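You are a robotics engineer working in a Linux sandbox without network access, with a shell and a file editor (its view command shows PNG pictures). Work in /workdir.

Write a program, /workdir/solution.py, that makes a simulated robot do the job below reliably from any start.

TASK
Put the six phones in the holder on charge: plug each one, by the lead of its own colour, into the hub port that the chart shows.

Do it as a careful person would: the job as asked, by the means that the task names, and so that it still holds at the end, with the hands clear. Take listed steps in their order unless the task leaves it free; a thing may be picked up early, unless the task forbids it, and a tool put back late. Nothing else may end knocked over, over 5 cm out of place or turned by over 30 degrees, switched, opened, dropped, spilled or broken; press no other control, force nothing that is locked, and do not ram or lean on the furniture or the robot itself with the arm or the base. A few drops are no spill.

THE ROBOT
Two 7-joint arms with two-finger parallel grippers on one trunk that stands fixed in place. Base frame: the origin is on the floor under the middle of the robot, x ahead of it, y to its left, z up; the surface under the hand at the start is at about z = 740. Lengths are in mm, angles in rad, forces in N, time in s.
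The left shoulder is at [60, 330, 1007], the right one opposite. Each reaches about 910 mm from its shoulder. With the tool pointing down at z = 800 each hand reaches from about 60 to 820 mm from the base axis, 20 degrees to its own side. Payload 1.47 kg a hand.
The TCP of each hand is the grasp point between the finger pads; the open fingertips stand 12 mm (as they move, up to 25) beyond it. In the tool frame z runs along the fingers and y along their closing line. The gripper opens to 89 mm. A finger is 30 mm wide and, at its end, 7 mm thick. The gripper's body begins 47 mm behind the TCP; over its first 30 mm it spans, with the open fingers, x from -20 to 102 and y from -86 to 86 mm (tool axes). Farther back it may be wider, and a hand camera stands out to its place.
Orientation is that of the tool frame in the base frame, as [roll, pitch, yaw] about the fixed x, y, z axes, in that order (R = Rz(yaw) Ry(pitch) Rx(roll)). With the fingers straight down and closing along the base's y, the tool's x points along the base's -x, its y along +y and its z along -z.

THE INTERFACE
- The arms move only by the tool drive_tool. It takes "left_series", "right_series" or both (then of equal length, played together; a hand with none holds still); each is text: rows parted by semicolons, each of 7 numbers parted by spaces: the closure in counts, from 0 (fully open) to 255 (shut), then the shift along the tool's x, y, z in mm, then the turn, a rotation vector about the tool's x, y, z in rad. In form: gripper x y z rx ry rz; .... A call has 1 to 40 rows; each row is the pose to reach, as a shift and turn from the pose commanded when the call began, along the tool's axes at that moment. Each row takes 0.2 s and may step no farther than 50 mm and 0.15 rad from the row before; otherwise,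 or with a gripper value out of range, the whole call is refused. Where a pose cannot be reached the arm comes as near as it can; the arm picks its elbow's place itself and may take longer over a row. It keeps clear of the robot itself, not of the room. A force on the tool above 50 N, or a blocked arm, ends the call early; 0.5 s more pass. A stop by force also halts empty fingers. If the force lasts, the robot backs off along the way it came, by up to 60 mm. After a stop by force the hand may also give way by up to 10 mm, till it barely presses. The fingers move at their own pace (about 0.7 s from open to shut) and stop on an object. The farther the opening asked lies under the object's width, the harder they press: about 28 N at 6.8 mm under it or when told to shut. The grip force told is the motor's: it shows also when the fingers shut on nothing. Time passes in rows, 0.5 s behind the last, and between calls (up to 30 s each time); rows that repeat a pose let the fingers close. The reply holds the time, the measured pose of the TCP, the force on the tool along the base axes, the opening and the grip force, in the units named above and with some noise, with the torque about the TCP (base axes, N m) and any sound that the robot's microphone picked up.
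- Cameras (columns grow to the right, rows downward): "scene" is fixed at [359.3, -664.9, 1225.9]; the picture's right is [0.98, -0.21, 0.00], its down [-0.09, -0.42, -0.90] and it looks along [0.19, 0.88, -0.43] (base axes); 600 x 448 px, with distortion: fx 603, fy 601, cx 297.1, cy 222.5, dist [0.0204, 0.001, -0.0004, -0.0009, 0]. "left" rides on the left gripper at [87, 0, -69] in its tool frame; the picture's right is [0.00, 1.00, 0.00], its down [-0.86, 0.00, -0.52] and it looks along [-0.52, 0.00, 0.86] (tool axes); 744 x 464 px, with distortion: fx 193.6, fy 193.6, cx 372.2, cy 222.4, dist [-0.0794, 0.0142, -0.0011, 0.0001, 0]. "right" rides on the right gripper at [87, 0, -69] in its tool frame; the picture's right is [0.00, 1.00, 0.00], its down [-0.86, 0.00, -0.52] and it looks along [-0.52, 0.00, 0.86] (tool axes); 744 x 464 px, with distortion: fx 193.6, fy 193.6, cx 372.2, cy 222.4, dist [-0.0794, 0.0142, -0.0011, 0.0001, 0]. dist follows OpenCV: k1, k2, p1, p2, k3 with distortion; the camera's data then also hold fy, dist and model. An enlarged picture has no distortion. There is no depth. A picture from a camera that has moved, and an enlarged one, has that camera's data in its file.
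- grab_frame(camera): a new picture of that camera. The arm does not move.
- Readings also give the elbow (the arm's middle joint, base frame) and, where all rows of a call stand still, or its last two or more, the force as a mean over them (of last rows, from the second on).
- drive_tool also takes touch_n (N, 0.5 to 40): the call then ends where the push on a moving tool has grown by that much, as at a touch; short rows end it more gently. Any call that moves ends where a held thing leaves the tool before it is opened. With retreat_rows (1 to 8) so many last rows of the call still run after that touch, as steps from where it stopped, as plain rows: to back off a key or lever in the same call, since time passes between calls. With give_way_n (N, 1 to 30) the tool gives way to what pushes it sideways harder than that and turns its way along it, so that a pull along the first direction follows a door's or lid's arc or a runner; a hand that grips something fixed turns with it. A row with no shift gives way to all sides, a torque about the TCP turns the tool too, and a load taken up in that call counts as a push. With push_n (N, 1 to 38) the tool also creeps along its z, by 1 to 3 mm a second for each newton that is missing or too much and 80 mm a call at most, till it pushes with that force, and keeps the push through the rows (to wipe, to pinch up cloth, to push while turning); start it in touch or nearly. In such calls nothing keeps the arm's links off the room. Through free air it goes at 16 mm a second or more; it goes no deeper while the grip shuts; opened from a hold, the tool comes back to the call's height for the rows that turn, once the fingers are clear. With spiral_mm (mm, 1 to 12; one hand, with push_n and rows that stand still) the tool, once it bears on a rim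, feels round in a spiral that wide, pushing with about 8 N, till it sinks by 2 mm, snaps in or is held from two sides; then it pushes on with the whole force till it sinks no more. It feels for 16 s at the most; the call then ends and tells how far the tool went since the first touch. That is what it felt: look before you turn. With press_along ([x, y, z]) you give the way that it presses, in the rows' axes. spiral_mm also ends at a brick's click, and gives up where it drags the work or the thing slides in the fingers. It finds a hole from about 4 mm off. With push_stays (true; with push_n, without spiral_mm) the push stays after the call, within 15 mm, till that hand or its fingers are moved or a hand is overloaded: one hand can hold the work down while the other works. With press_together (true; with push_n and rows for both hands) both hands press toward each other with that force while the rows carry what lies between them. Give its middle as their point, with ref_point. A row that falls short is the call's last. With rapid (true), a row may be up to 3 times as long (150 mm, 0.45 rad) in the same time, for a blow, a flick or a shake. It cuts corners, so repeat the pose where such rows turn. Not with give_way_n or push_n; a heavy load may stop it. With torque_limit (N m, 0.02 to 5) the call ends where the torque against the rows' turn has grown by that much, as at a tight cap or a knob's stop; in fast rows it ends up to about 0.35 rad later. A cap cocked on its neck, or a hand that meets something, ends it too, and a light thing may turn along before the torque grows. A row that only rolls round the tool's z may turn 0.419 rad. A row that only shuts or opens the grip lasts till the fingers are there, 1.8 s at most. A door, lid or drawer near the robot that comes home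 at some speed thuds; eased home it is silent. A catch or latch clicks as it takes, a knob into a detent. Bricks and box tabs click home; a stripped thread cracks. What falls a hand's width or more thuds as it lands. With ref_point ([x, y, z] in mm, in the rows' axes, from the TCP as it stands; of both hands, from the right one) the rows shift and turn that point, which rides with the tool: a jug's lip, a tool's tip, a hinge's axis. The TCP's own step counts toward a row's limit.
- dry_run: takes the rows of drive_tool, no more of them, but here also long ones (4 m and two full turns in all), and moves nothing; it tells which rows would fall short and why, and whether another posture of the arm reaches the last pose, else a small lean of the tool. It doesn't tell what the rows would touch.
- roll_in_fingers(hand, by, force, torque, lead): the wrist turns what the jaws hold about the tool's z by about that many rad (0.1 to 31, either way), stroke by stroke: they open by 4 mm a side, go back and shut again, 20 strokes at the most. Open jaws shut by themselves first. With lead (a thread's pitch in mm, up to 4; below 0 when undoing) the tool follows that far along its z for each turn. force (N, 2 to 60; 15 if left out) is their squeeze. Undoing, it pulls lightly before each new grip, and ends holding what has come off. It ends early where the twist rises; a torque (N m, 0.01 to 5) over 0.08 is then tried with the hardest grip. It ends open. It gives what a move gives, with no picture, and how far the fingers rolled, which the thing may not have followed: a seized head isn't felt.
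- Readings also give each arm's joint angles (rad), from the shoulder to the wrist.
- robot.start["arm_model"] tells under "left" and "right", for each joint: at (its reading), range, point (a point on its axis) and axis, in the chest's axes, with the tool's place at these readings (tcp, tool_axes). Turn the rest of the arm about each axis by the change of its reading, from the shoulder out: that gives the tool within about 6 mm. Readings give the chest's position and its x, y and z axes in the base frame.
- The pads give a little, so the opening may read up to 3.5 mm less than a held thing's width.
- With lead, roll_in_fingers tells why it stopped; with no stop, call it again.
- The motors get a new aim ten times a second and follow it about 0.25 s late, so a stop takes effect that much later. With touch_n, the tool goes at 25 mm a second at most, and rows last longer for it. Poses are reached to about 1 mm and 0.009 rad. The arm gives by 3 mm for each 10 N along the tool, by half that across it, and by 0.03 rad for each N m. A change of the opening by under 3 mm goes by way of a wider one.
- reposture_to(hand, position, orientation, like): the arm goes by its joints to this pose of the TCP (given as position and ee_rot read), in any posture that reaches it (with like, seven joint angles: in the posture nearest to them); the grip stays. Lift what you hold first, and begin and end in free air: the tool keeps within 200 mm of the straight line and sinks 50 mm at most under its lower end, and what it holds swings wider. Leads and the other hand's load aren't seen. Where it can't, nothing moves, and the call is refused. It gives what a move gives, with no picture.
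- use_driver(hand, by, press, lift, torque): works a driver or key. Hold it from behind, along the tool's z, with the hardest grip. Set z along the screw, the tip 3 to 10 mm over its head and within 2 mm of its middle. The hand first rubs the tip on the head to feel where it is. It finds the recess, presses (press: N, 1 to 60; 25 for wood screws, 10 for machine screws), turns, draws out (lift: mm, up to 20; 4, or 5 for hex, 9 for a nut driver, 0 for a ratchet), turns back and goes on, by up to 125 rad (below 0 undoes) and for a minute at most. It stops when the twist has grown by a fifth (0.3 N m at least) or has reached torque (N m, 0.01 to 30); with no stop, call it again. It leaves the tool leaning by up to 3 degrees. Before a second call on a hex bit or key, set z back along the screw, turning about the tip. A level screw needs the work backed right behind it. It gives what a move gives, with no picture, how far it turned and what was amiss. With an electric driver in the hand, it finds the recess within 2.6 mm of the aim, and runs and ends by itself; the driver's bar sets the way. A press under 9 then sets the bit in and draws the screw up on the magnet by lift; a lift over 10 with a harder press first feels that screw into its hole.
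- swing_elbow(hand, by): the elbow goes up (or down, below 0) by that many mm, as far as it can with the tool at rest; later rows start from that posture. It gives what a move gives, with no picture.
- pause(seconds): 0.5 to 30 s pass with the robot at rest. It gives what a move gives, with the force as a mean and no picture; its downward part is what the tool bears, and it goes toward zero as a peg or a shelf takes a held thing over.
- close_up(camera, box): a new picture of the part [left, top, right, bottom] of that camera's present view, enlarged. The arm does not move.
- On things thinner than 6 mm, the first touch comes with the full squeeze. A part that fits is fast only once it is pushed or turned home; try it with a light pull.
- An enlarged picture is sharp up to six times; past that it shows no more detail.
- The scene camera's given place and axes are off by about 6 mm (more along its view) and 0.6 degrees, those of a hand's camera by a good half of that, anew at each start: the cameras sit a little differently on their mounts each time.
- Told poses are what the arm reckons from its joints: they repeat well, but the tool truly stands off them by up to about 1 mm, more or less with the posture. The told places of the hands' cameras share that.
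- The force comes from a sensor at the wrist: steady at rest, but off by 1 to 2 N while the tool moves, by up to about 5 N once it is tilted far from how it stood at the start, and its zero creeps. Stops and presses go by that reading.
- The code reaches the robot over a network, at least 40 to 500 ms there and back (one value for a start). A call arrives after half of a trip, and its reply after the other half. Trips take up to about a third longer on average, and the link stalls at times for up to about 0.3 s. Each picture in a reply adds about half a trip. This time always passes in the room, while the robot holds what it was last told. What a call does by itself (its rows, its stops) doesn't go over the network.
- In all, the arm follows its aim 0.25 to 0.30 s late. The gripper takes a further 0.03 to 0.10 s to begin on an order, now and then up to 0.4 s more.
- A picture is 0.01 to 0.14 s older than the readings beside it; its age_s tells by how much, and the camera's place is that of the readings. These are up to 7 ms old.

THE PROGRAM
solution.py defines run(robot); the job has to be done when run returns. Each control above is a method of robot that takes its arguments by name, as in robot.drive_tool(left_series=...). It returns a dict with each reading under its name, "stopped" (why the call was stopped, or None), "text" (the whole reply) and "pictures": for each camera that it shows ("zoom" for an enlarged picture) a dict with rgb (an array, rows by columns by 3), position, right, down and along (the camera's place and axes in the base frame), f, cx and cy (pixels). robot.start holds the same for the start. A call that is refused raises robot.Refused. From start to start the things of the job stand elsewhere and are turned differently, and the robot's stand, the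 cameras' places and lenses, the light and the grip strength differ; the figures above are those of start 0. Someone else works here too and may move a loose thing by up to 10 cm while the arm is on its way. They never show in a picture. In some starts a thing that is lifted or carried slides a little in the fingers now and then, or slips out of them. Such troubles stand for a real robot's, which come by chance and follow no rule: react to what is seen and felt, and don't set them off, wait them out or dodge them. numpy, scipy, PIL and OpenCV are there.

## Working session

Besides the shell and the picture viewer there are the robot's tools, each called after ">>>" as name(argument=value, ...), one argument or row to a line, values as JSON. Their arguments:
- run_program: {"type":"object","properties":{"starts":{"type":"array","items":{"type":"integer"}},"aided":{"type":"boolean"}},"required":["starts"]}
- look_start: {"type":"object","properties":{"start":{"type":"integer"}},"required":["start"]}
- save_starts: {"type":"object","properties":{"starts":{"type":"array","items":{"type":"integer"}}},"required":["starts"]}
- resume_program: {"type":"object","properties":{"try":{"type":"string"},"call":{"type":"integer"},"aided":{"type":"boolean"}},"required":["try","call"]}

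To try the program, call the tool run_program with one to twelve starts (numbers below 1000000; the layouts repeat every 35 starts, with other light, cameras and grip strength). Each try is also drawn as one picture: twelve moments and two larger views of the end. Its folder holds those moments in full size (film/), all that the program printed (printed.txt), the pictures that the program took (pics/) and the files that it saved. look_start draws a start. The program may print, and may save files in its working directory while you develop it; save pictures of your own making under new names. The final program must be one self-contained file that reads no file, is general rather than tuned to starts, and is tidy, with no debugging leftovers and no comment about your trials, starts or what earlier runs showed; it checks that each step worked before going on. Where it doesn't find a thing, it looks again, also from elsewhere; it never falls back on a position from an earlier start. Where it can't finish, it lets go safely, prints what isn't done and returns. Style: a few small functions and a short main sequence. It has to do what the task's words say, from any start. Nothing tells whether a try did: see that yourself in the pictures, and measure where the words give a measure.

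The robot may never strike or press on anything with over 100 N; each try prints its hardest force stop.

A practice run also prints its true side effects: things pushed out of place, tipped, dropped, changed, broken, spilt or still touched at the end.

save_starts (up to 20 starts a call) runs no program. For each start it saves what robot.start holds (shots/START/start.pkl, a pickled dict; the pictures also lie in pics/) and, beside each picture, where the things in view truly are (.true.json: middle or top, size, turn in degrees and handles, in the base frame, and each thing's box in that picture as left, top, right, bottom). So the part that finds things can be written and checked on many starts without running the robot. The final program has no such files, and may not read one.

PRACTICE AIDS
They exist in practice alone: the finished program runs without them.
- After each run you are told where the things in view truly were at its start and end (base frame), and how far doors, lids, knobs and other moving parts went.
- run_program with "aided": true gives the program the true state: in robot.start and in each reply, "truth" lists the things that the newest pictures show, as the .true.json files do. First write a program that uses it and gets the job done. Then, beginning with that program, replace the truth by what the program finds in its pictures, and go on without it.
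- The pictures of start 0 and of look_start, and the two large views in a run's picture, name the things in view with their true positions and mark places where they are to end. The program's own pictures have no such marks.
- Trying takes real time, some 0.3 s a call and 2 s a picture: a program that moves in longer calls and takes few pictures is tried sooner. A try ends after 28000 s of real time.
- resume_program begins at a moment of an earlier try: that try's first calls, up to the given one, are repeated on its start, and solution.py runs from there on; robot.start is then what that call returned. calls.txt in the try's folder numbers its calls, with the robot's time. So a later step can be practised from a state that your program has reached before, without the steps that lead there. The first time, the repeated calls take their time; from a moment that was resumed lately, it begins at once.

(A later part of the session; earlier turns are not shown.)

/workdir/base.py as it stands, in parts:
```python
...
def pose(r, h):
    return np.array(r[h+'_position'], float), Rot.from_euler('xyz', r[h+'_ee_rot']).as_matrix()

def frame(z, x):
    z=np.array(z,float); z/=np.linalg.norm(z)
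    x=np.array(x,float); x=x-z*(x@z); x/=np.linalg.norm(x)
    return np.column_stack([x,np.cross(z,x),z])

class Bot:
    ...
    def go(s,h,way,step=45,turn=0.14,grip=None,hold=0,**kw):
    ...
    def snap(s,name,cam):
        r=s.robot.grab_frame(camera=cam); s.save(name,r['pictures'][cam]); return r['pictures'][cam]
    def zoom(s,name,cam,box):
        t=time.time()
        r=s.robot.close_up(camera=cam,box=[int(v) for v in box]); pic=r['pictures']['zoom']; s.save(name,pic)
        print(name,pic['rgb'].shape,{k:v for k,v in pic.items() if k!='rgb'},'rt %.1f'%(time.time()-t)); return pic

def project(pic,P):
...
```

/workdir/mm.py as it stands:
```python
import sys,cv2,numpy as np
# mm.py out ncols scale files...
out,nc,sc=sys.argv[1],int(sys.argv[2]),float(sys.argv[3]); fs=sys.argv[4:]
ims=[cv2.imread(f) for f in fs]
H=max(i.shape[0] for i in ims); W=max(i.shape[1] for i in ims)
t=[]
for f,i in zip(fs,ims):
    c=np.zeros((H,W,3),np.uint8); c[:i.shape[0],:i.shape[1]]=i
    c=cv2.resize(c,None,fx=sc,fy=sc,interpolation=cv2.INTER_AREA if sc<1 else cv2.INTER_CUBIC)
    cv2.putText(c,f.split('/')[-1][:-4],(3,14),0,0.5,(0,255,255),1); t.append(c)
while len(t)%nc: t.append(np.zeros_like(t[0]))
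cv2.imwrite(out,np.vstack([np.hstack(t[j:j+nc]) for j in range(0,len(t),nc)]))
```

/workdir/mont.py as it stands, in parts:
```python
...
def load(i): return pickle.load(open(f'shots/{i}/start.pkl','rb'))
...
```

View /workdir/tmp/a.png

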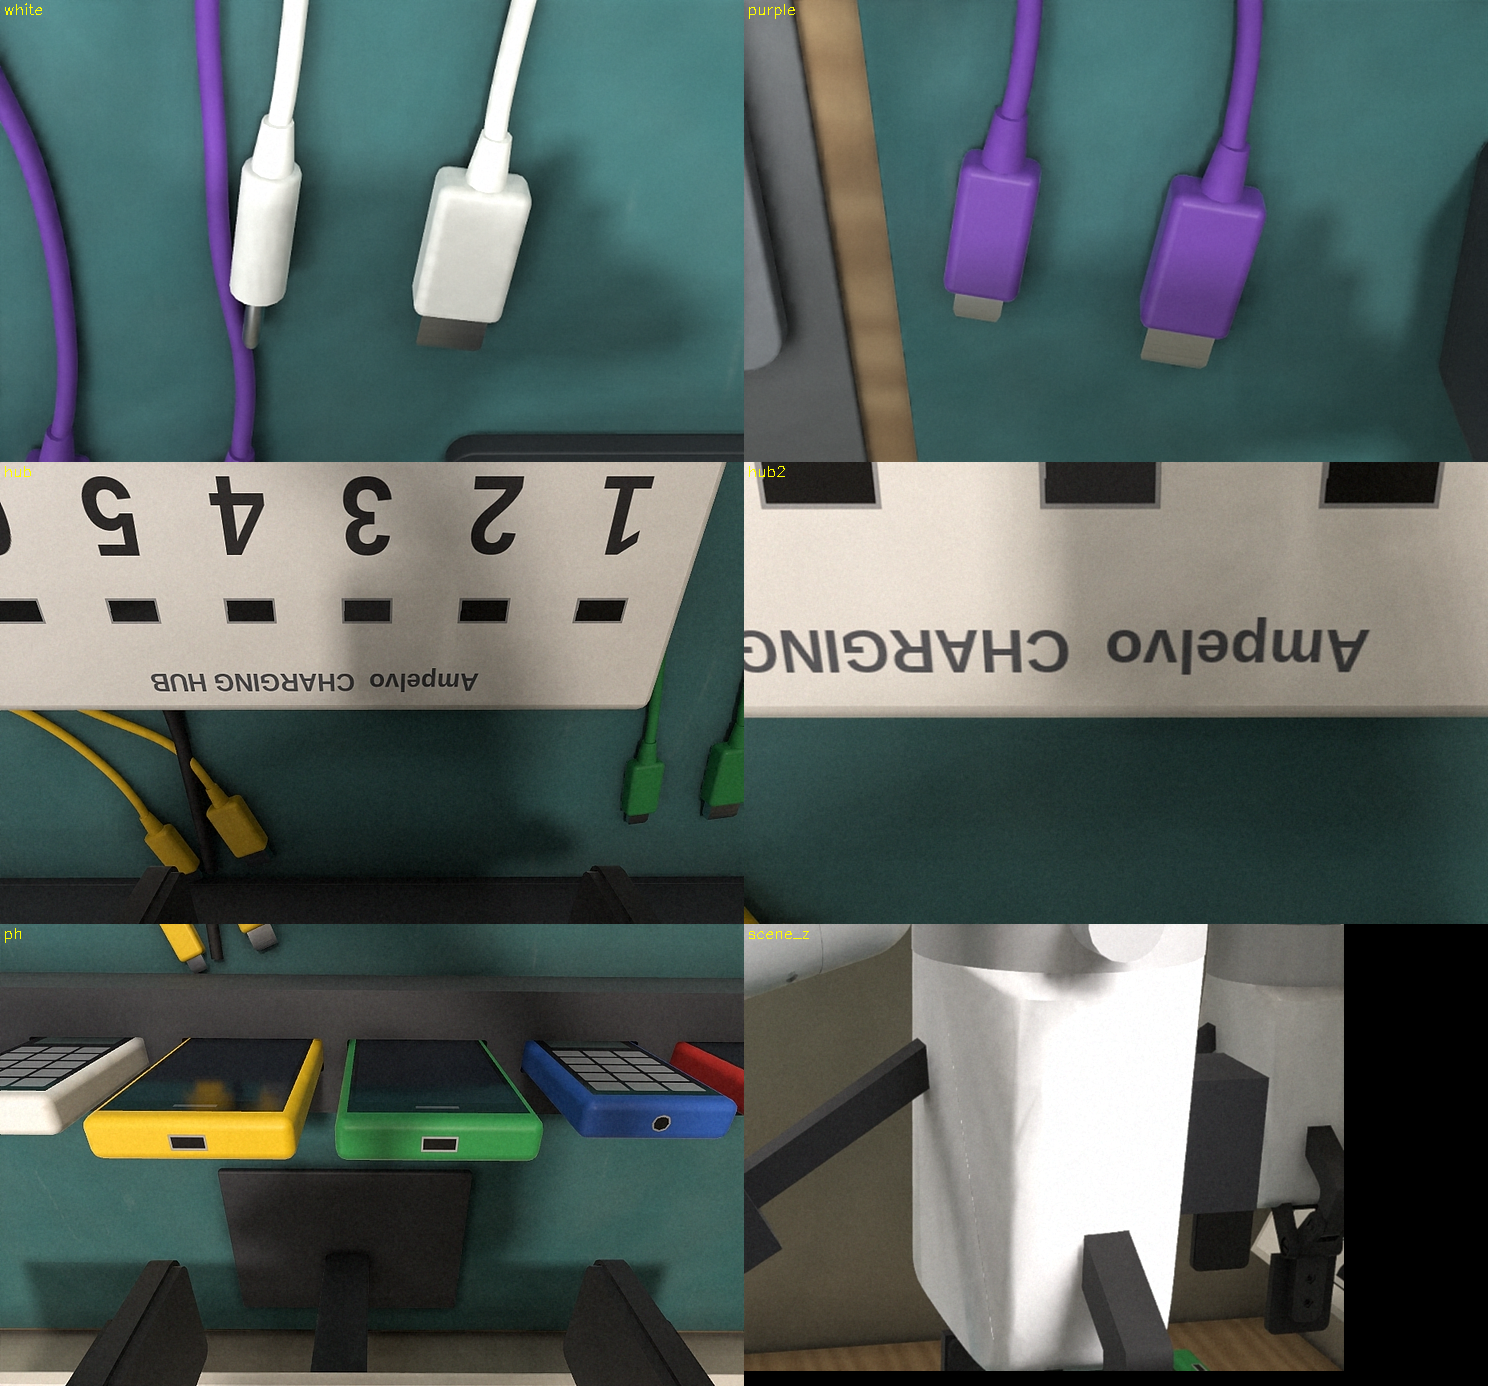

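View /workdir/runs/004_start0/film.png

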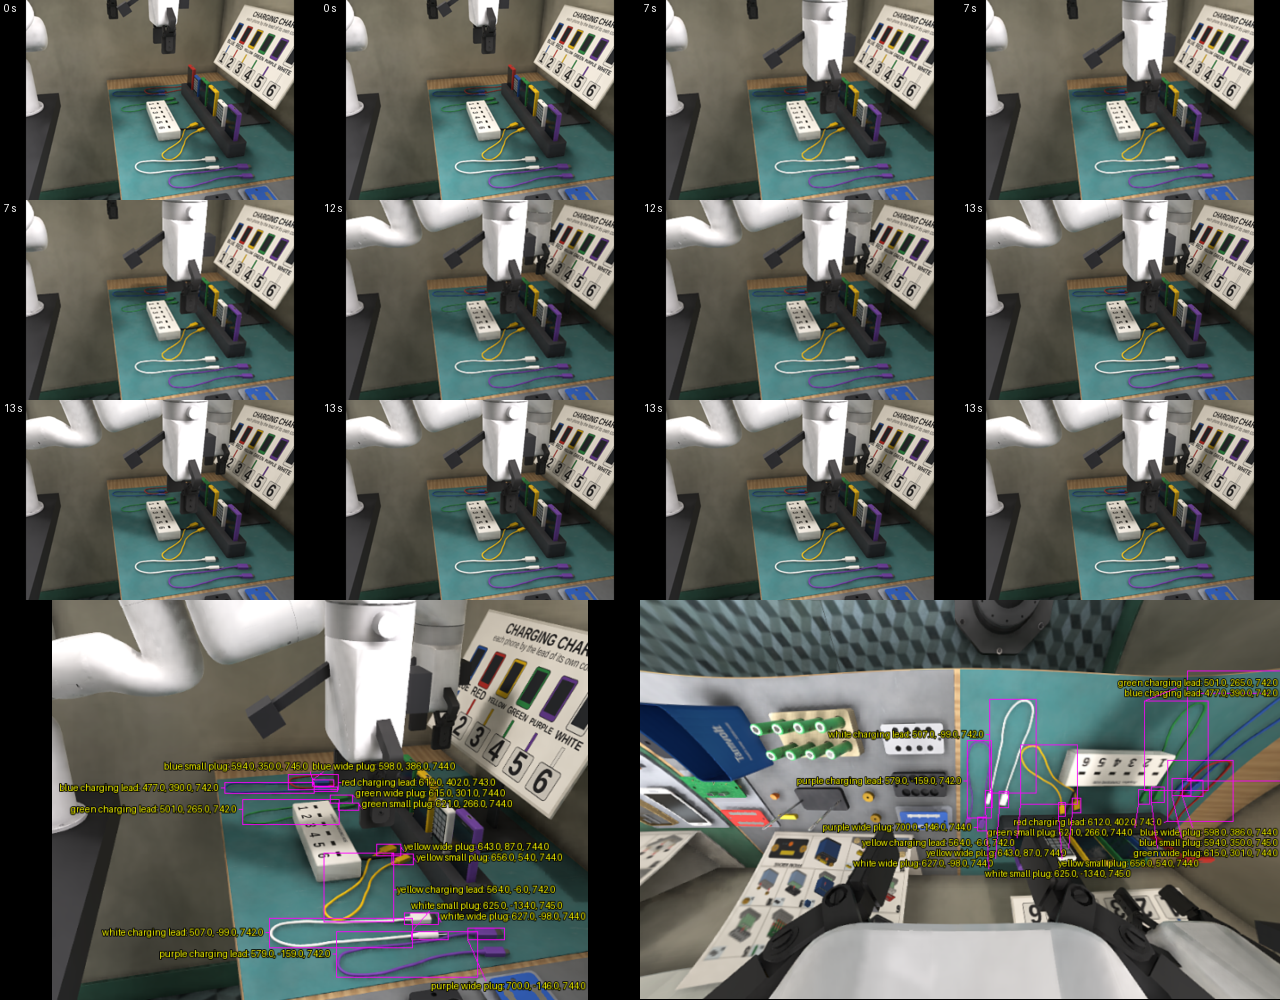

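```bash
cd /workdir; cat > geo.py <<'E'
import pickle, numpy as np, cv2, json
from base import *
def ld(f):
    p=pickle.load(open(f,'rb')); return p
def ldpic(f):
    p=json.load(open(f[:-4]+'.json')); p={k:(np.array(v) if isinstance(v,list) else v) for k,v in p.items()}
    p['rgb']=cv2.imread(f)[...,::-1].copy(); return p
def ray(pic,uv):
    uv=np.asarray(uv,float).reshape(-1,2)
    K=np.array([[pic['f'],0,pic['cx']],[0,pic.get('fy',pic['f']),pic['cy']],[0,0,1]])
    k=np.array(pic.get('dist',np.zeros(5)),float)
    n=cv2.undistortPointsIter(uv[:,None],K,k,None,None,(3,50,1e-9))[:,0]
    d=n[:,:1]*pic['right']+n[:,1:]*pic['down']+pic['along']
    return d/np.linalg.norm(d,axis=1,keepdims=True)
def onz(pic,uv,z):
    d=ray(pic,uv); return pic['position']+d*((z-pic['position'][2])/d[:,2:])
def tri(obs):
    A=np.zeros((3,3)); b=np.zeros(3)
    for pic,uv in obs:
        d=ray(pic,uv)[0]; M=np.eye(3)-np.outer(d,d); A+=M; b+=M@pic['position']
    return np.linalg.solve(A,b)
def ortho(pic,x0,x1,y0,y1,z,res=1.0):
    xs=np.arange(x1,x0,-res); ys=np.arange(y1,y0,-res)
    P=np.stack([*np.meshgrid(xs,ys,indexing='ij'),np.full((len(xs),len(ys)),z)],-1)
    uv=project(pic,P).astype(np.float32)
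    return cv2.remap(pic['rgb'],uv[...,0],uv[...,1],cv2.INTER_CUBIC)
E
python3 - <<'E'
from geo import *
R='runs/004_start0/'
hub=ld(R+'hub.pkl'); ph=ld(R+'ph.pkl'); w=ld(R+'white.pkl'); pu=ld(R+'purple.pkl'); sc=ld(R+'scene.pkl')
st=pickle.load(open('shots/0/start.pkl','rb'))['pictures']
im=np.hstack([cv2.resize(st['right']['rgb'][130:320,330:560],None,fx=4,fy=4,interpolation=cv2.INTER_CUBIC), cv2.resize(st['scene']['rgb'][140:330,260:490],None,fx=4,fy=4,interpolation=cv2.INTER_CUBIC)])
cv2.imwrite('tmp/a.png',im[...,::-1])
for z in (760,770,780,790): print(z,onz(hub,[[600,148],[483,148],[367,148],[250,148],[133,148]],z).round(1).tolist())
print('white wide',onz(w,[[440,168],[530,178],[415,315],[502,322],[417,345],[482,350],[500,130]],748.5).round(1))
print('white barrel',onz(w,[[243,165],[300,170],[230,300],[285,303],[250,348],[278,118]],745).round(1))
print('purple',onz(pu,[[220,160],[296,170],[200,292],[272,300],[210,316],[256,321],[271,108]],747).round(1))
E
```

```text
760 [[542.9, 223.5, 760.0], [542.7, 185.4, 760.0], [542.5, 147.6, 760.0], [542.3, 109.5, 760.0], [542.1, 71.3, 760.0]]
770 [[541.1, 218.9, 770.0], [540.9, 183.2, 770.0], [540.7, 147.8, 770.0], [540.6, 112.0, 770.0], [540.4, 76.2, 770.0]]
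780 [[539.3, 214.3, 780.0], [539.1, 181.0, 780.0], [538.9, 147.9, 780.0], [538.8, 114.5, 780.0], [538.6, 81.2, 780.0]]
790 [[537.5, 209.6, 790.0], [537.3, 178.7, 790.0], [537.2, 148.0, 790.0], [537.0, 117.1, 790.0], [536.9, 86.1, 790.0]]
white wide [[ 613.9 -105.2  748.5]
 [ 615.9  -90.2  748.5]
 [ 645.4 -108.4  748.5]
 [ 647.1  -92.7  748.5]
 [ 652.5 -107.8  748.5]
 [ 653.8  -95.9  748.5]
 [ 606.6  -95.8  748.5]]
white barrel [[ 615.6 -138.   745. ]
 [ 616.6 -128.4  745. ]
 [ 644.9 -141.9  745. ]
 [ 645.6 -131.9  745. ]
 [ 656.5 -138.8  745. ]
 [ 606.4 -131.8  745. ]]
purple [[ 685.1 -185.2  747. ]
 [ 687.  -173.1  747. ]
 [ 711.6 -190.6  747. ]
 [ 713.3 -178.2  747. ]
 [ 716.9 -189.3  747. ]
 [ 718.  -181.3  747. ]
 [ 675.7 -176.5  747. ]]
```

View /workdir/tmp/a.png

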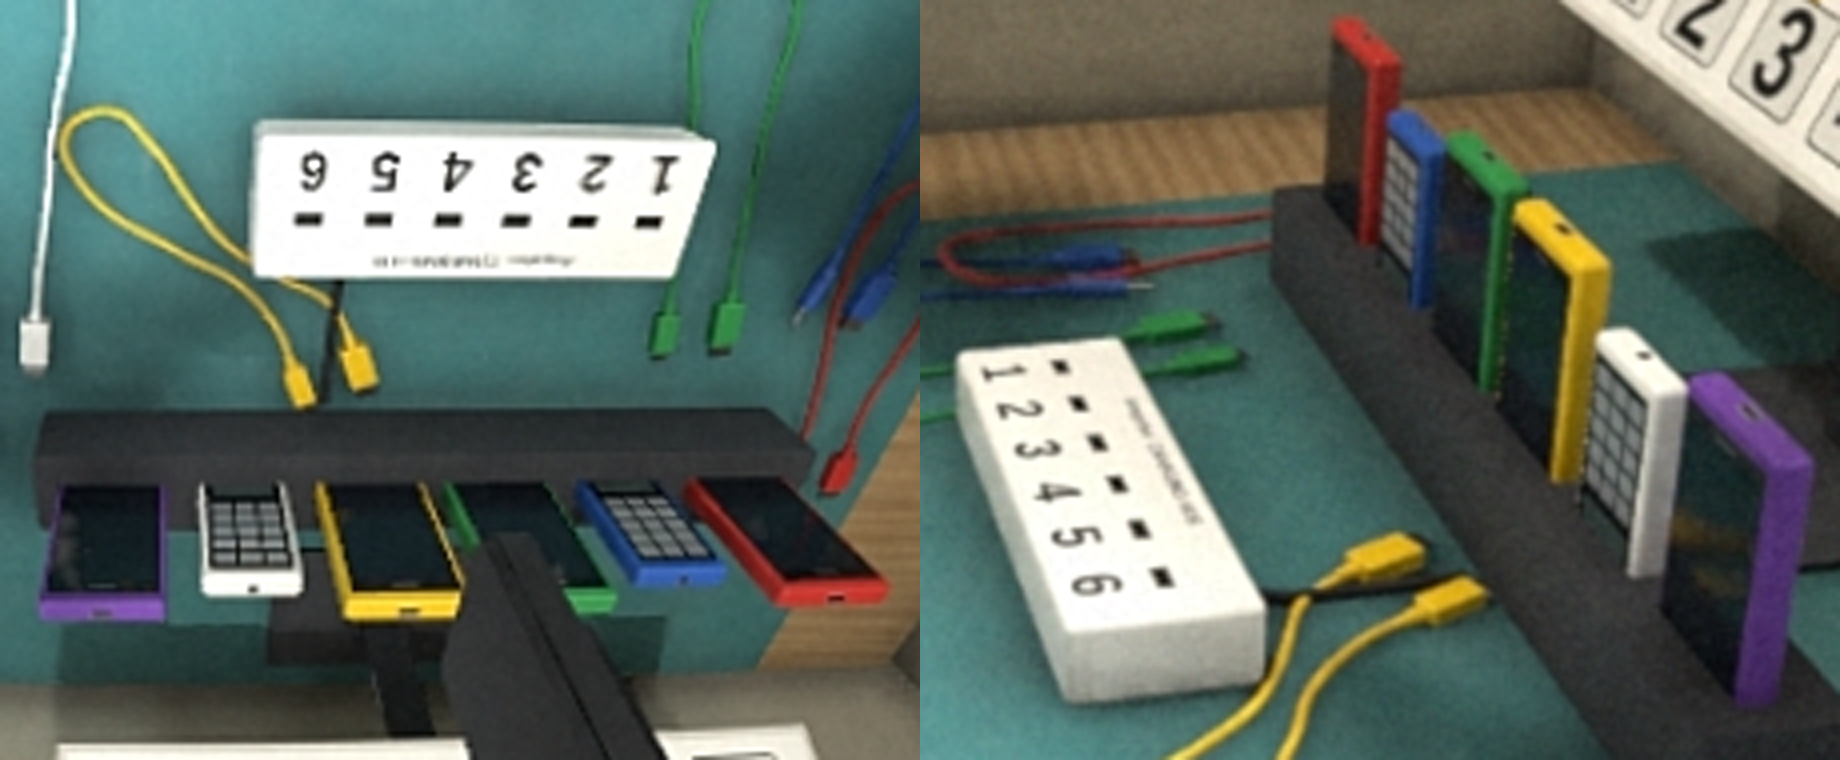

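```bash
cd /workdir; python3 - <<'E'
from geo import *
R='runs/004_start0/'
hub=ld(R+'hub.pkl'); ph=ld(R+'ph.pkl')
st=pickle.load(open('shots/0/start.pkl','rb'))['pictures']
r=lambda x,y:(st['right'],[330+(x+.5)/4-.5,130+(y+.5)/4-.5]); s=lambda x,y:(st['scene'],[260+(x-920+.5)/4-.5,140+(y+.5)/4-.5])
for i,(x,sv,hx) in enumerate(zip([648,583,516,447,378],[(1060,367),(1078,403),(1097,441),(1118,483),(1139,528)],[600,483,367,250,133])):
    print(i+1,tri([r(x,221),s(*sv)]).round(1),tri([r(x,221),(hub,[hx,148])]).round(1))
for n,a,b,c in [('purple',(101,612),(1750,411),None),('white',(253,588),(1644,355),None),('yellow',(409,611),(1565,229),(188,218)),('blue',(685,580),(1414,123),(661,199)),('red',(837,598),(1367,37),None)]:
    print(n,tri([r(*a),s(*b)]).round(1), tri([r(*a),(ph,c)]).round(1) if c else '')
print('green',tri([s(1489,155),(ph,(439,220))]))
print('hubcorner',tri([r(253,275),s(1262,605)]),tri([r(260,135),s(1062,632)]),tri([r(716,143),s(957,352)]),tri([r(678,279),s(1118,338)]))
print('holder',tri([r(812,450),s(1272,190)]), onz(st['right'],r(775,408)[1],740), onz(st['right'],r(45,412)[1],740))
# chart corners
print('chart bottom-left', tri([(st['right'],[548,317]),(st['scene'],[421,138])]), 'bottom-right', tri([(st['right'],[345,316]),(st['scene'],[559,246])]))
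import json
for i in range(35):
    t=json.load(open(f'shots/{i}/pics/000_right.true.json'))['things']
    s=pickle.load(open(f'shots/{i}/start.pkl','rb'))
    d={x['name']:x for x in t}
    print(i,s['chest position'][2],' | '.join(c[0]+' %d %d %d %d/%d'%(*d[c+' wide plug']['centre'],d[c+' wide plug']['yaw']+90,d[c+' small plug']['yaw']+90) for c in ['red','blue','green','yellow','white']), d['purple charging lead']['centre'])
E
```

```text
1 [546.  207.6 780.8] [541.5 208.1 785.7]
2 [546.5 174.9 780.5] [544.1 179.5 776.4]
3 [546.7 141.5 780.7] [544.8 146.  774.3]
4 [547.2 108.  780.2] [544.8 111.3 774.3]
5 [547.5  74.9 779.6] [544.6  76.9 775.3]
purple [708.8 -57.2 876.4] 
white [708.9  16.8 860.6] 
yellow [709.5  90.9 876.2] [704.4  91.6 875.7]
blue [703.1 233.7 865.6] [697.5 232.6 870.2]
red [707.4 310.5 877.5] 
green [706.44751346 168.10383029 874.77367911]
hubcorner [576.74500935  16.82438806 778.09703588] [506.95709714  16.67304445 777.00649766] [506.82443424 228.42550625 781.84133942] [577.47031372 235.28311693 777.95555557]
holder [676.53667091 342.59857207 794.21670484] [[684.03459568 360.20387233 740.        ]] [[ 685.07954237 -100.7517782   740.        ]]
chart bottom-left [850.01956245 412.77295533 864.22048134] bottom-right [819.13714304 -85.38493134 874.68575016]
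0 1007.0 r 728 427 744 4/4 | b 598 386 744 -11/-11 | g 615 301 744 9/9 | y 643 87 744 22/22 | w 627 -98 744 -8/-8 [579.0, -159.0, 742.0]
1 1007.1 r 632 368 744 14/17 | b 598 276 745 -14/-9 | g 546 204 744 -9/-9 | y 632 -56 744 8/8 | w 641 -203 744 8/8 [644.0, -218.0, 744.0]
2 1007.0 r 562 415 744 11/11 | b 517 327 744 7/7 | g 576 223 744 2/2 | y 589 -33 744 -5/-5 | w 532 -140 744 -21/-22 [565.0, -181.0, 742.0]
3 1007.0 r 503 350 744 18/18 | b 637 283 744 -13/-13 | g 546 210 744 17/17 | y 629 -26 744 -2/-2 | w 597 -189 744 5/5 [609.0, -246.0, 742.0]
4 1006.8 r 547 333 744 -7/-7 | b 631 283 744 -4/-4 | g 630 165 744 -19/-19 | y 619 -49 744 7/7 | w 649 -123 744 1/1 [480.0, -279.0, 742.0]
5 1006.9 r 722 329 744 -12/-12 | b 633 289 744 -9/-9 | g 564 217 744 -4/-4 | y 638 -108 744 -12/-12 | w 575 -193 744 20/20 [600.0, -211.0, 744.0]
6 1006.9 r 709 343 744 -26/-26 | b 535 280 744 10/11 | g 570 197 744 -5/-8 | y 588 -96 744 21/21 | w 483 -185 744 28/28 [537.0, -293.0, 742.0]
7 1007.1 r 644 363 744 -32/-32 | b 612 276 744 -18/-18 | g 614 152 744 12/12 | y 637 23 744 18/18 | w 533 -169 744 4/4 [522.0, -290.0, 742.0]
8 1007.1 r 686 341 744 35/35 | b 616 267 744 -21/-21 | g 624 126 744 3/3 | y 646 -21 744 7/7 | w 638 -141 744 -19/-19 [524.0, -286.0, 742.0]
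9 1007.0 r 550 410 745 -25/-25 | b 553 320 744 -7/-7 | g 544 246 744 -11/-11 | y 449 -58 744 -3/-3 | w 575 -76 744 -4/-4 [499.0, -211.0, 742.0]
10 1007.0 r 543 348 744 -26/-26 | b 612 289 744 11/11 | g 539 210 744 4/4 | y 643 -43 744 11/11 | w 553 -131 744 1/1 [469.0, -244.0, 742.0]
11 1007.2 r 689 324 744 0/0 | b 583 289 744 -10/-10 | g 544 204 744 10/10 | y 593 -108 744 2/0 | w 589 -181 744 -5/-8 [458.0, -265.0, 742.0]
12 1007.1 r 546 411 744 5/5 | b 503 314 744 7/7 | g 580 255 744 -15/-15 | y 604 -6 744 -31/-31 | w 578 -136 744 -19/-19 [337.0, -252.0, 741.0]
13 1007.0 r 657 376 744 10/10 | b 488 323 745 13/14 | g 587 250 744 4/4 | y 579 -30 744 -28/-28 | w 507 -133 744 1/1 [542.0, -193.0, 742.0]
14 1007.1 r 527 376 744 6/6 | b 429 382 744 -7/-10 | g 474 182 744 12/12 | y 477 49 744 19/19 | w 396 -136 744 17/17 [439.0, -191.0, 742.0]
15 1006.9 r 508 418 744 6/-4 | b 576 288 744 8/8 | g 478 258 744 -34/-34 | y 603 -1 744 -6/-6 | w 531 -82 744 2/2 [374.0, -208.0, 742.0]
16 1006.9 r 691 338 744 25/25 | b 586 284 744 6/4 | g 597 210 744 -3/-6 | y 634 -44 744 37/37 | w 556 -177 746 -5/-3 [378.0, -247.0, 740.0]
17 1006.9 r 507 394 744 12/12 | b 551 275 744 -3/-3 | g 569 199 744 20/20 | y 604 -17 744 -19/-19 | w 468 -137 744 4/4 [539.0, -206.0, 742.0]
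18 1006.8 r 534 296 744 4/15 | b 598 273 744 6/4 | g 630 168 744 -18/-18 | y 649 -63 744 -9/-9 | w 644 -175 744 -5/-5 [527.0, -286.0, 742.0]
19 1006.9 r 684 362 744 -5/-5 | b 572 284 744 -23/-23 | g 481 197 744 27/27 | y 622 -110 744 7/7 | w 588 -197 744 10/10 [600.0, -219.0, 746.0]
20 1006.9 r 497 342 744 -4/-4 | b 657 308 744 28/28 | g 561 216 744 -13/-13 | y 624 -50 744 11/11 | w 500 -173 744 9/9 [637.0, -210.0, 742.0]
21 1007.0 r 619 360 744 34/35 | b 593 274 745 2/8 | g 540 204 744 -5/-6 | y 626 -92 744 -3/-3 | w 586 -180 744 1/1 [466.0, -274.0, 742.0]
22 1007.0 r 677 348 744 25/25 | b 625 276 744 -13/-13 | g 547 202 744 0/0 | y 639 -80 744 32/32 | w 603 -196 744 20/20 [582.0, -209.0, 746.0]
23 1007.1 r 550 364 744 -25/-25 | b 624 328 744 -4/-4 | g 611 213 744 0/0 | y 608 -105 744 -26/-26 | w 504 -187 744 -32/-32 [441.0, -273.0, 742.0]
24 1007.3 r 628 391 744 22/22 | b 567 339 744 -9/-9 | g 582 171 744 0/0 | y 602 -14 744 -15/-15 | w 588 -156 744 19/19 [331.0, -259.0, 740.0]
25 1007.1 r 616 398 744 24/24 | b 556 277 744 8/8 | g 489 254 744 8/12 | y 569 -63 744 2/2 | w 612 -168 744 22/22 [354.0, -196.0, 742.0]
26 1007.0 r 590 452 744 -22/-22 | b 482 376 744 -14/-14 | g 569 276 744 -4/-4 | y 601 73 744 -6/-6 | w 529 -71 744 -4/-8 [413.0, -108.0, 744.0]
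27 1006.8 r 615 415 744 -17/-17 | b 562 327 744 20/20 | g 621 189 744 -4/-4 | y 621 6 744 -10/-10 | w 636 -112 744 -37/-37 [417.0, -272.0, 741.0]
28 1007.0 r 743 343 744 0/0 | b 533 277 744 23/23 | g 616 139 745 14/14 | y 550 -122 744 -9/-9 | w 643 -73 744 -10/-10 [481.0, -264.0, 742.0]
29 1006.9 r 662 381 744 -4/3 | b 583 346 748 -19/-19 | g 580 251 744 -2/-2 | y 577 -30 744 -29/-29 | w 599 -110 744 -21/-21 [369.0, -191.0, 742.0]
30 1007.0 r 573 469 742 -2/-5 | b 583 367 744 -20/-22 | g 614 280 744 5/5 | y 620 -3 744 6/6 | w 562 -78 744 26/28 [621.0, -129.0, 742.0]
31 1006.9 r 596 365 744 -15/-14 | b 625 275 744 0/6 | g 556 209 745 -29/-23 | y 633 -74 744 27/25 | w 639 -220 744 -10/-12 [601.0, -294.0, 742.0]
32 1007.2 r 607 369 744 -8/-8 | b 555 284 744 -19/-19 | g 622 102 744 -2/-2 | y 546 -111 744 -11/-11 | w 537 -190 744 17/17 [564.0, -267.0, 742.0]
33 1006.8 r 752 332 744 13/13 | b 640 320 744 -13/-13 | g 625 122 744 -4/-4 | y 625 -75 744 -3/-3 | w 636 -145 744 2/2 [593.0, -223.0, 742.0]
34 1007.0 r 528 336 744 33/35 | b 640 311 744 12/11 | g 626 206 744 -6/-8 | y 634 1 744 -16/-16 | w 640 -146 744 6/6 [565.0, -284.0, 742.0]
```

```bash
cd /workdir; cat > ex.py <<'E'
def run(robot):
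    b=Bot(robot)
    sc=robot.start['pictures']['scene']
    P=np.array([450,-100,1000.])
    c=np.array(sc['position']); P=c+np.array([0.19,0.88,-0.25])*700
    v=(P-c)/np.linalg.norm(P-c)
    z=np.array([0,0,-1.]); z-=v*(z@v); z/=np.linalg.norm(z)
    x=np.cross(v,z)
    b.go('left',[([400,450,1080],frame([0,0,-1],[-1,0,0]))])
    for n,R,g in [('side',frame(z,x),210),('front',frame(z,v*-1),210),('front_open',frame(z,v*-1),170),('front_0',frame(z,v*-1),0)]:
        b.go('right',[(P,R)],grip=g,hold=4)
        u,w=project(sc,P)
        b.zoom(n,'scene',[u-80,w-85,u+80,w+35])
        if n in('side','front'): b.snap(n+'_full','scene'); b.snap(n+'_own','right')
        pickle.dump(pose(b.r,'right'),open(n+'_pose.pkl','wb'))
    for g in (100,150,180,190,200,220,230,240,255):
        b.go('right',[(P,R)],grip=g,hold=4)
E
cat base.py ex.py > solution.py
```

```text
(no output)
```

>>> run_program(
  starts=[0],
)

```text
start 0: the program ran to its end; ended at 20 s after 22 calls; force stops 0; side effects: none; picture: runs/005_start0/film.png
truly, at the start (base frame, mm): red charging lead middle [612.0, 402.0, 743.0]; red wide plug middle [728.0, 427.0, 744.0], turned -86.0 degrees; red small plug middle [730.0, 391.0, 744.0], turned -86.0 degrees; blue charging lead middle [477.0, 390.0, 742.0]; blue wide plug middle [598.0, 386.0, 744.0], turned -101.0 degrees; blue small plug middle [594.0, 350.0, 745.0], turned -101.0 degrees; green charging lead middle [501.0, 265.0, 742.0]; green wide plug middle [615.0, 301.0, 744.0], turned -81.0 degrees; green small plug middle [621.0, 266.0, 744.0], turned -81.0 degrees; yellow charging lead middle [564.0, -6.0, 742.0]; yellow wide plug middle [643.0, 87.0, 744.0], turned -68.0 degrees; yellow small plug middle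 [656.0, 54.0, 744.0], turned -68.0 degrees; white charging lead middle [507.0, -99.0, 742.0]; white wide plug middle [627.0, -98.0, 744.0], turned -98.0 degrees; white small plug middle [625.0, -134.0, 745.0], turned -98.0 degrees; purple charging lead middle [579.0, -159.0, 742.0]
truly, at the end (base frame, mm): red charging lead middle [612.0, 402.0, 743.0]; red wide plug middle [728.0, 427.0, 744.0], turned -86.0 degrees; red small plug middle [730.0, 391.0, 744.0], turned -86.0 degrees; blue charging lead middle [477.0, 390.0, 742.0]; blue wide plug middle [598.0, 386.0, 744.0], turned -101.0 degrees; blue small plug middle [594.0, 350.0, 745.0], turned -101.0 degrees; green charging lead middle [501.0, 265.0, 742.0]; green wide plug middle [615.0, 301.0, 744.0], turned -81.0 degrees; green small plug middle [621.0, 266.0, 744.0], turned -81.0 degrees; yellow charging lead middle [564.0, -6.0, 742.0]; yellow wide plug middle [643.0, 87.0, 744.0], turned -68.0 degrees; yellow small plug middle [656.0, 54.0, 744.0], turned -68.0 degrees; white charging lead middle [507.0, -99.0, 742.0]; white wide plug middle [627.0, -98.0, 744.0], turned -98.0 degrees; white small plug middle [625.0, -134.0, 745.0], turned -98.0 degrees; purple charging lead middle [579.0, -159.0, 742.0]
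9012]), 'along': array([ 0.1922,  0.8805, -0.4333]), 'f': 2245.3, 'cx': 307.6, 'cy': 721.1, 'age_s': 0.033} rt 1.2
go right 16 t 6.9 p [ 492.6  -49.8 1049.4] err [ 0.3 -0.9 -1.5] [ 0.009  0.007 -0.141] F [0.3, 0.1, -0.4] w 15.6 stop None [] rt 2.2
front (447, 600, 3) {'position': array([ 359.3, -664.9, 1225.9]), 'right': array([ 0.977 , -0.2132,  0.    ]), 'down': array([-0.0924, -0.4234, -0.9012]), 'along': array([ 0.1922,  0.8805, -0.4333]), 'f': 2245.3, 'cx': 307.6, 'cy': 721.1, 'age_s': 0.017} rt 1.0
go right 6 t 8.7 p [ 492.2  -50.6 1049.3] err [-0.1 -1.7 -1.6] [ 0.007  0.002 -0.143] F [0.3, 0.4, -0.3] w 29.6 stop None [] rt 0.9
front_open (447, 600, 3) {'position': array([ 359.3, -664.9, 1225.9]), 'right': array([ 0.977 , -0.2132,  0.    ]), 'down': array([-0.0924, -0.4234, -0.9012]), 'along': array([ 0.1922,  0.8805, -0.4333]), 'f': 2245.3, 'cx': 307.6, 'cy': 721.1, 'age_s': 0.014} rt 0.9
go right 6 t 10.2 p [ 491.5  -50.7 1048. ] err [-0.8 -1.8 -2.9] [ 0.015  0.    -0.141] F [-0.1, 0.0, -0.3] w 88.4 stop None [] rt 0.8
front_0 (447, 600, 3) {'position': array([ 359.3, -664.9, 1225.9]), 'right': array([ 0.977 , -0.2132,  0.    ]), 'down': array([-0.0924, -0.4234, -0.9012]), 'along': array([ 0.1922,  0.8805, -0.4333]), 'f': 2245.3, 'cx': 307.6, 'cy': 721.1, 'age_s': 0.039} rt 1.0
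go right 6 t 11.8 p [ 491.5  -50.7 1048.1] err [-0.8 -1.8 -2.8] [ 0.015  0.    -0.141] F [0.0, -0.3, -0.2] w 54.4 stop None [] rt 0.8
go right 6 t 12.6 p [ 491.4  -51.7 1047. ] err [-0.9 -2.8 -3.9] [ 0.015  0.    -0.141] F [0.1, 0.1, -0.5] w 36.4 stop None [] rt 0.6
go right 6 t 13.9 p [ 491.4  -51.7 1047.1] err [-0.9 -2.8 -3.8] [ 0.015  0.    -0.141] F [0.0, -0.1, -0.3] w 26.4 stop None [] rt 1.3
go right 6 t 15.3 p [ 491.4  -52.5 1046. ] err [-0.9 -3.6 -4.9] [ 0.025 -0.001 -0.138] F [0.3, 0.0, 0.4] w 22.4 stop None [] rt 1.1
go right 6 t 16.1 p [ 491.1  -53.7 1045. ] err [-1.2 -4.8 -5.9] [ 0.023  0.001 -0.138] F [0.4, 0.0, -0.1] w 19.6 stop None [] rt 0.7
go right 6 t 16.9 p [ 491.1  -53.7 1045. ] err [-1.2 -4.8 -5.9] [ 0.023  0.001 -0.138] F [0.1, 0.2, 0.3] w 12.4 stop None [] rt 0.6
go right 6 t 18.2 p [ 491.2  -54.2 1044.4] err [-1.1 -5.3 -6.5] [ 0.032 -0.001 -0.136] F [0.2, 0.3, 0.1] w 8.3 stop None [] rt 0.8
go right 6 t 19.6 p [ 491.1  -55.1 1044.2] err [-1.2 -6.2 -6.7] [ 0.031 -0.001 -0.136] F [0.2, 0.0, -0.2] w 5.3 stop None [] rt 1.5
go right 5 t 20.4 p [ 491.1  -55.1 1044.2] err [-1.2 -6.2 -6.7] [ 0.031 -0.001 -0.136] F [0.5, 0.0, -0.3] w 0.0 stop None [] rt 0.6
```

```bash
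cd /workdir; R=runs/005_start0; python3 mm.py tmp/a.png 3 1 $R/side.png $R/front.png $R/front_open.png $R/front_0.png $R/side_full.png $R/front_own.png; grep ^go $R/printed.txt | head -3
```

```text
go left 3 t 1.2 p [ 400.5  450.5 1080.6] err [0.5 0.5 0.6] [-0.006 -0.002 -0.006] F [-0.1, 0.0, -0.3] w 88.7 stop None [] rt 1.0
go right 7 t 3.2 p [ 492.5  -49.  1050.9] err [ 0.2 -0.1  0. ] [-0.004  0.001 -0.004] F [0.7, -0.4, -0.1] w 15.6 stop None [] rt 1.5
go right 16 t 6.9 p [ 492.6  -49.8 1049.4] err [ 0.3 -0.9 -1.5] [ 0.009  0.007 -0.141] F [0.3, 0.1, -0.4] w 15.6 stop None [] rt 2.2
```

View /workdir/tmp/a.png

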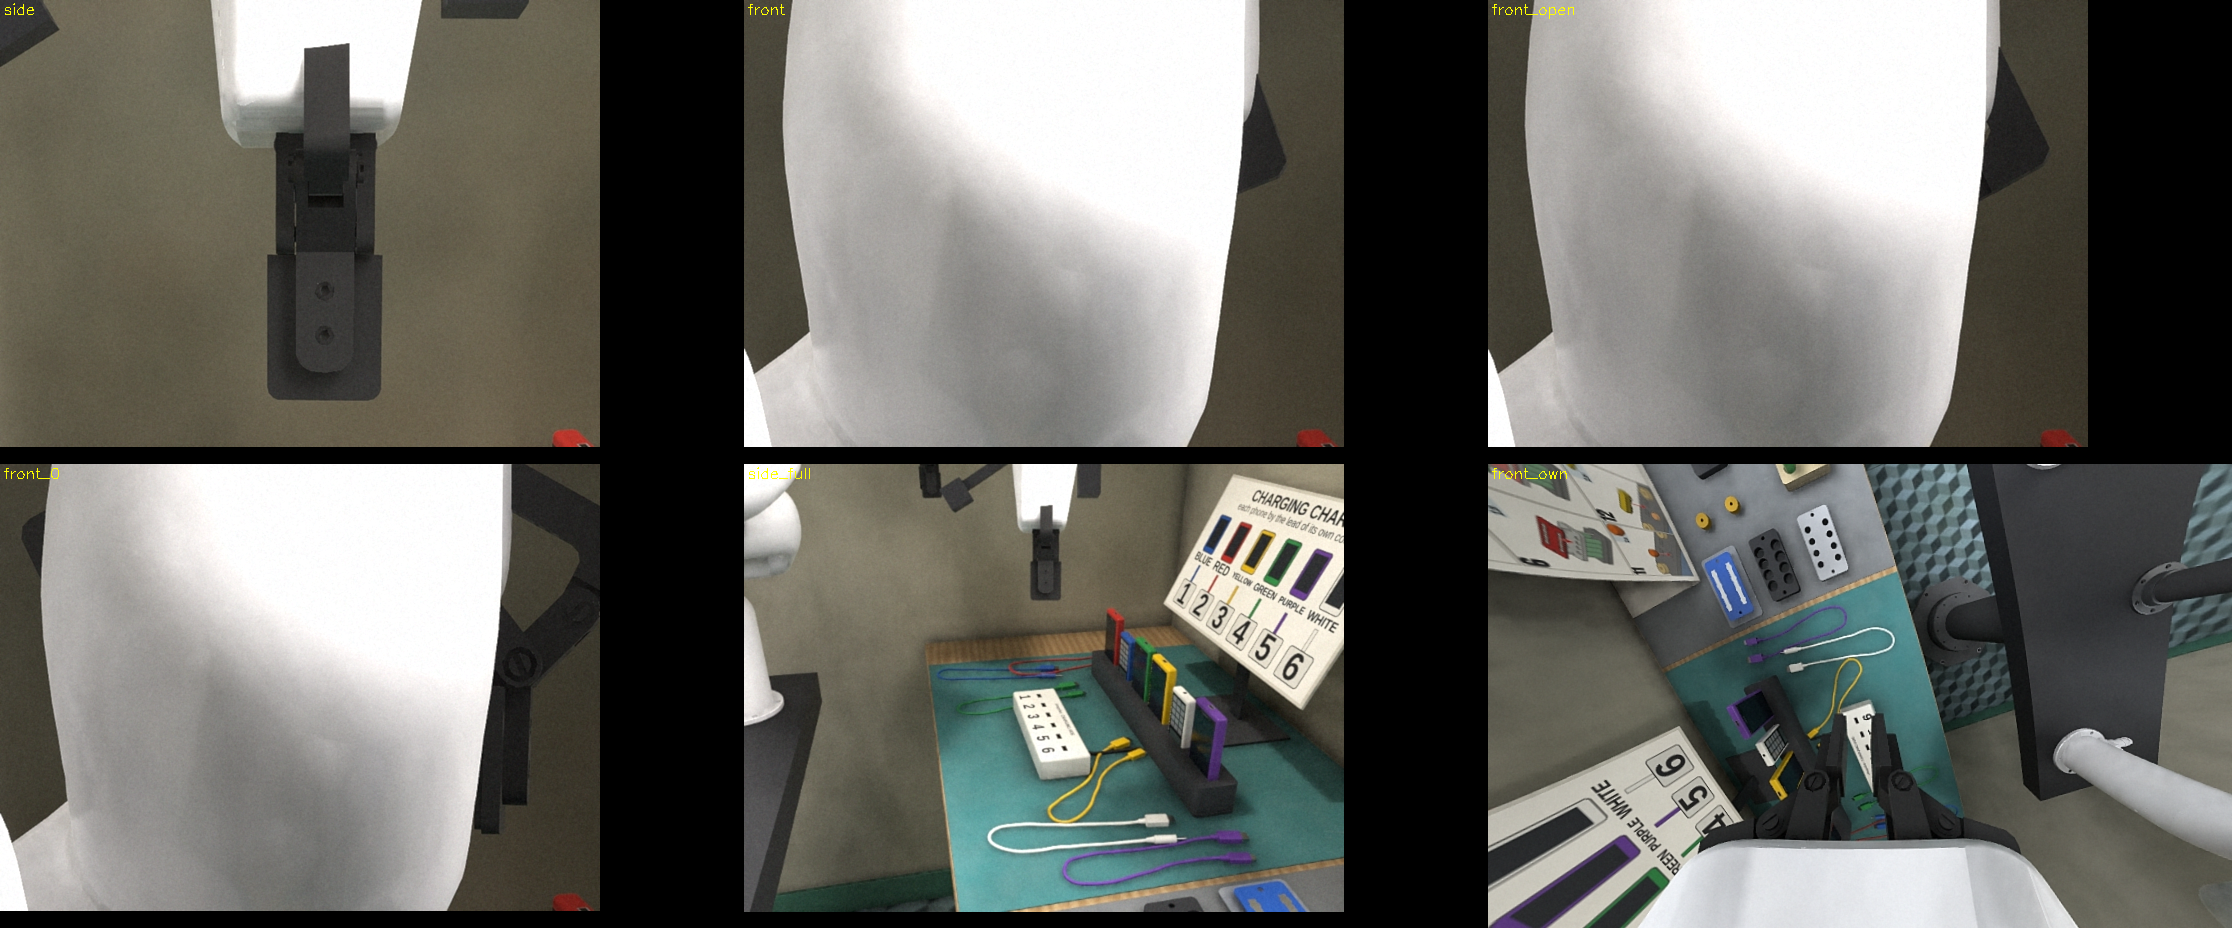

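```bash
cd /workdir; cat > kin.py <<'E'
class Arm:
    def __init__(s, start, h):
        m=start['arm_model'][h]; s.h=h
        C=np.array(start['chest axes']).T; c=np.array(start['chest position'])
        s.at=np.array(m['at']); s.lim=np.array(m['range'])
        s.pt=np.array(m['point'])@C.T+c; s.ax=np.array(m['axis'])@C.T
        s.ax/=np.linalg.norm(s.ax,axis=1,keepdims=True)
        s.tcp=C@m['tcp']+c; s.R=C@np.array(m['tool_axes']).T
    def fk(s,q):
        Rs=Rot.from_rotvec(s.ax*(q-s.at)[:,None]).as_matrix()
        R=np.eye(3); t=np.zeros(3); pts=[]; axs=[]
        for i in range(7):
            pts.append(R@s.pt[i]+t); axs.append(R@s.ax[i])
            t=t+R@(s.pt[i]-Rs[i]@s.pt[i]); R=R@Rs[i]
        return R@s.tcp+t, R@s.R, np.array(pts), np.array(axs)
    def ik(s,p,R,q0,pref=None,it=80):
        q=np.array(q0,float)
        for k in range(it):
            P,Q,pts,axs=s.fk(q)
            e=np.r_[(p-P)/300,Rot.from_matrix(R@Q.T).as_rotvec()]
            J=np.vstack([np.cross(axs,P-pts).T/300,axs.T])
            Ji=J.T@np.linalg.inv(J@J.T+1e-3*np.eye(6))
            dq=Ji@e
            if pref is not None and k<it-15:
                g=(pref-q)*np.array([0,0,1,0,0.3,0,0])*0.3
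                dq+=g-Ji@J@g
            dq*=min(1,0.4/(np.abs(dq).max()+1e-9))
            q=np.clip(q+dq,s.lim[:,0]+0.05,s.lim[:,1]-0.05)
            if np.abs(dq).max()<1e-4: break
        return q, np.linalg.norm(e)*300
E
cat > ex.py <<'E'
TH=np.radians(17)
def grip_frame(a,n,th=TH):
    a=np.array(a,float); n=np.array(n,float)
    return frame(a*np.sin(th)-n*np.cos(th), -a*np.cos(th)-n*np.sin(th))
def run(robot):
    b=Bot(robot); h='right'
    T={t['name']:t for t in robot.start['truth']}
    t=T['white wide plug']; yaw=np.radians(t['yaw']+90); a=np.array([np.cos(yaw),np.sin(yaw),0]); Z=np.array([0,0,1.])
    c=np.array(t['centre'])
    b.go('left',[([400,450,1080],frame([0,0,-1],[-1,0,0]))])
    R=grip_frame(a,Z)
    front=c+a*19   # body front
    corner=front-a*31; corner[2]=740
    p=corner-R@np.array([15,0,24.])
    b.go(h,[(p+Z*80,R),(p+Z*20,R)],grip=175)
    pic=b.snap('p0',h); u,v=project(pic,c); b.zoom('p0z',h,[u-100,v-62,u+100,v+62])
    b.go(h,[(p-Z*5,R)],touch_n=3,step=4)
    q,_=pose(b.r,h); print('touch',q-p)
    p=q+Z*1.0
    b.go(h,[(p,R)],hold=1)
    b.go(h,[(p,R)],grip=255,hold=2)
    print(b.r['text'])
    pic=b.snap('p1',h); u,v=project(pic,c); b.zoom('p1z',h,[u-62,v-39,u+62,v+39])
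    b.go(h,[(p+Z*60,R)])
    b.zoom('p2z',h,[u-62,v-39,u+62,v+39])
    b.snap('s1','scene')
    tip_t=R.T@(front+a*8-p); print('tip in tool',tip_t)
    R2=grip_frame(-Z,[-1,0,0])
    port=np.array([545,42,776.])
    p2=port+Z*60-R2@tip_t
    Rm=R@Rot.from_rotvec([0,0,np.pi/2]).as_matrix()
    print(b.r['right_joint angles'], b.r['text'])
    b.go(h,[(p+Z*130+[-50,30,0],R)])
    b.snap('s2','scene')
    b.go(h,[(p+Z*130+[-70,60,0],Rm)])
    print(b.r['right_joint angles'])
    b.snap('s3','scene')
    b.go(h,[(p2+Z*20,R2)])
    print(b.r['right_joint angles'])
    b.snap('s4','scene')
    b.go(h,[(p2-Z*50,R2)])
    b.snap('s5','scene')
    b.snap('p3',h); b.zoom('p3z',h,[u-62,v-19,u+62,v+59])
    for t in b.r.get('truth',[]): print(t)
E
cat base.py kin.py ex.py > solution.py
```

```text
(no output)
```

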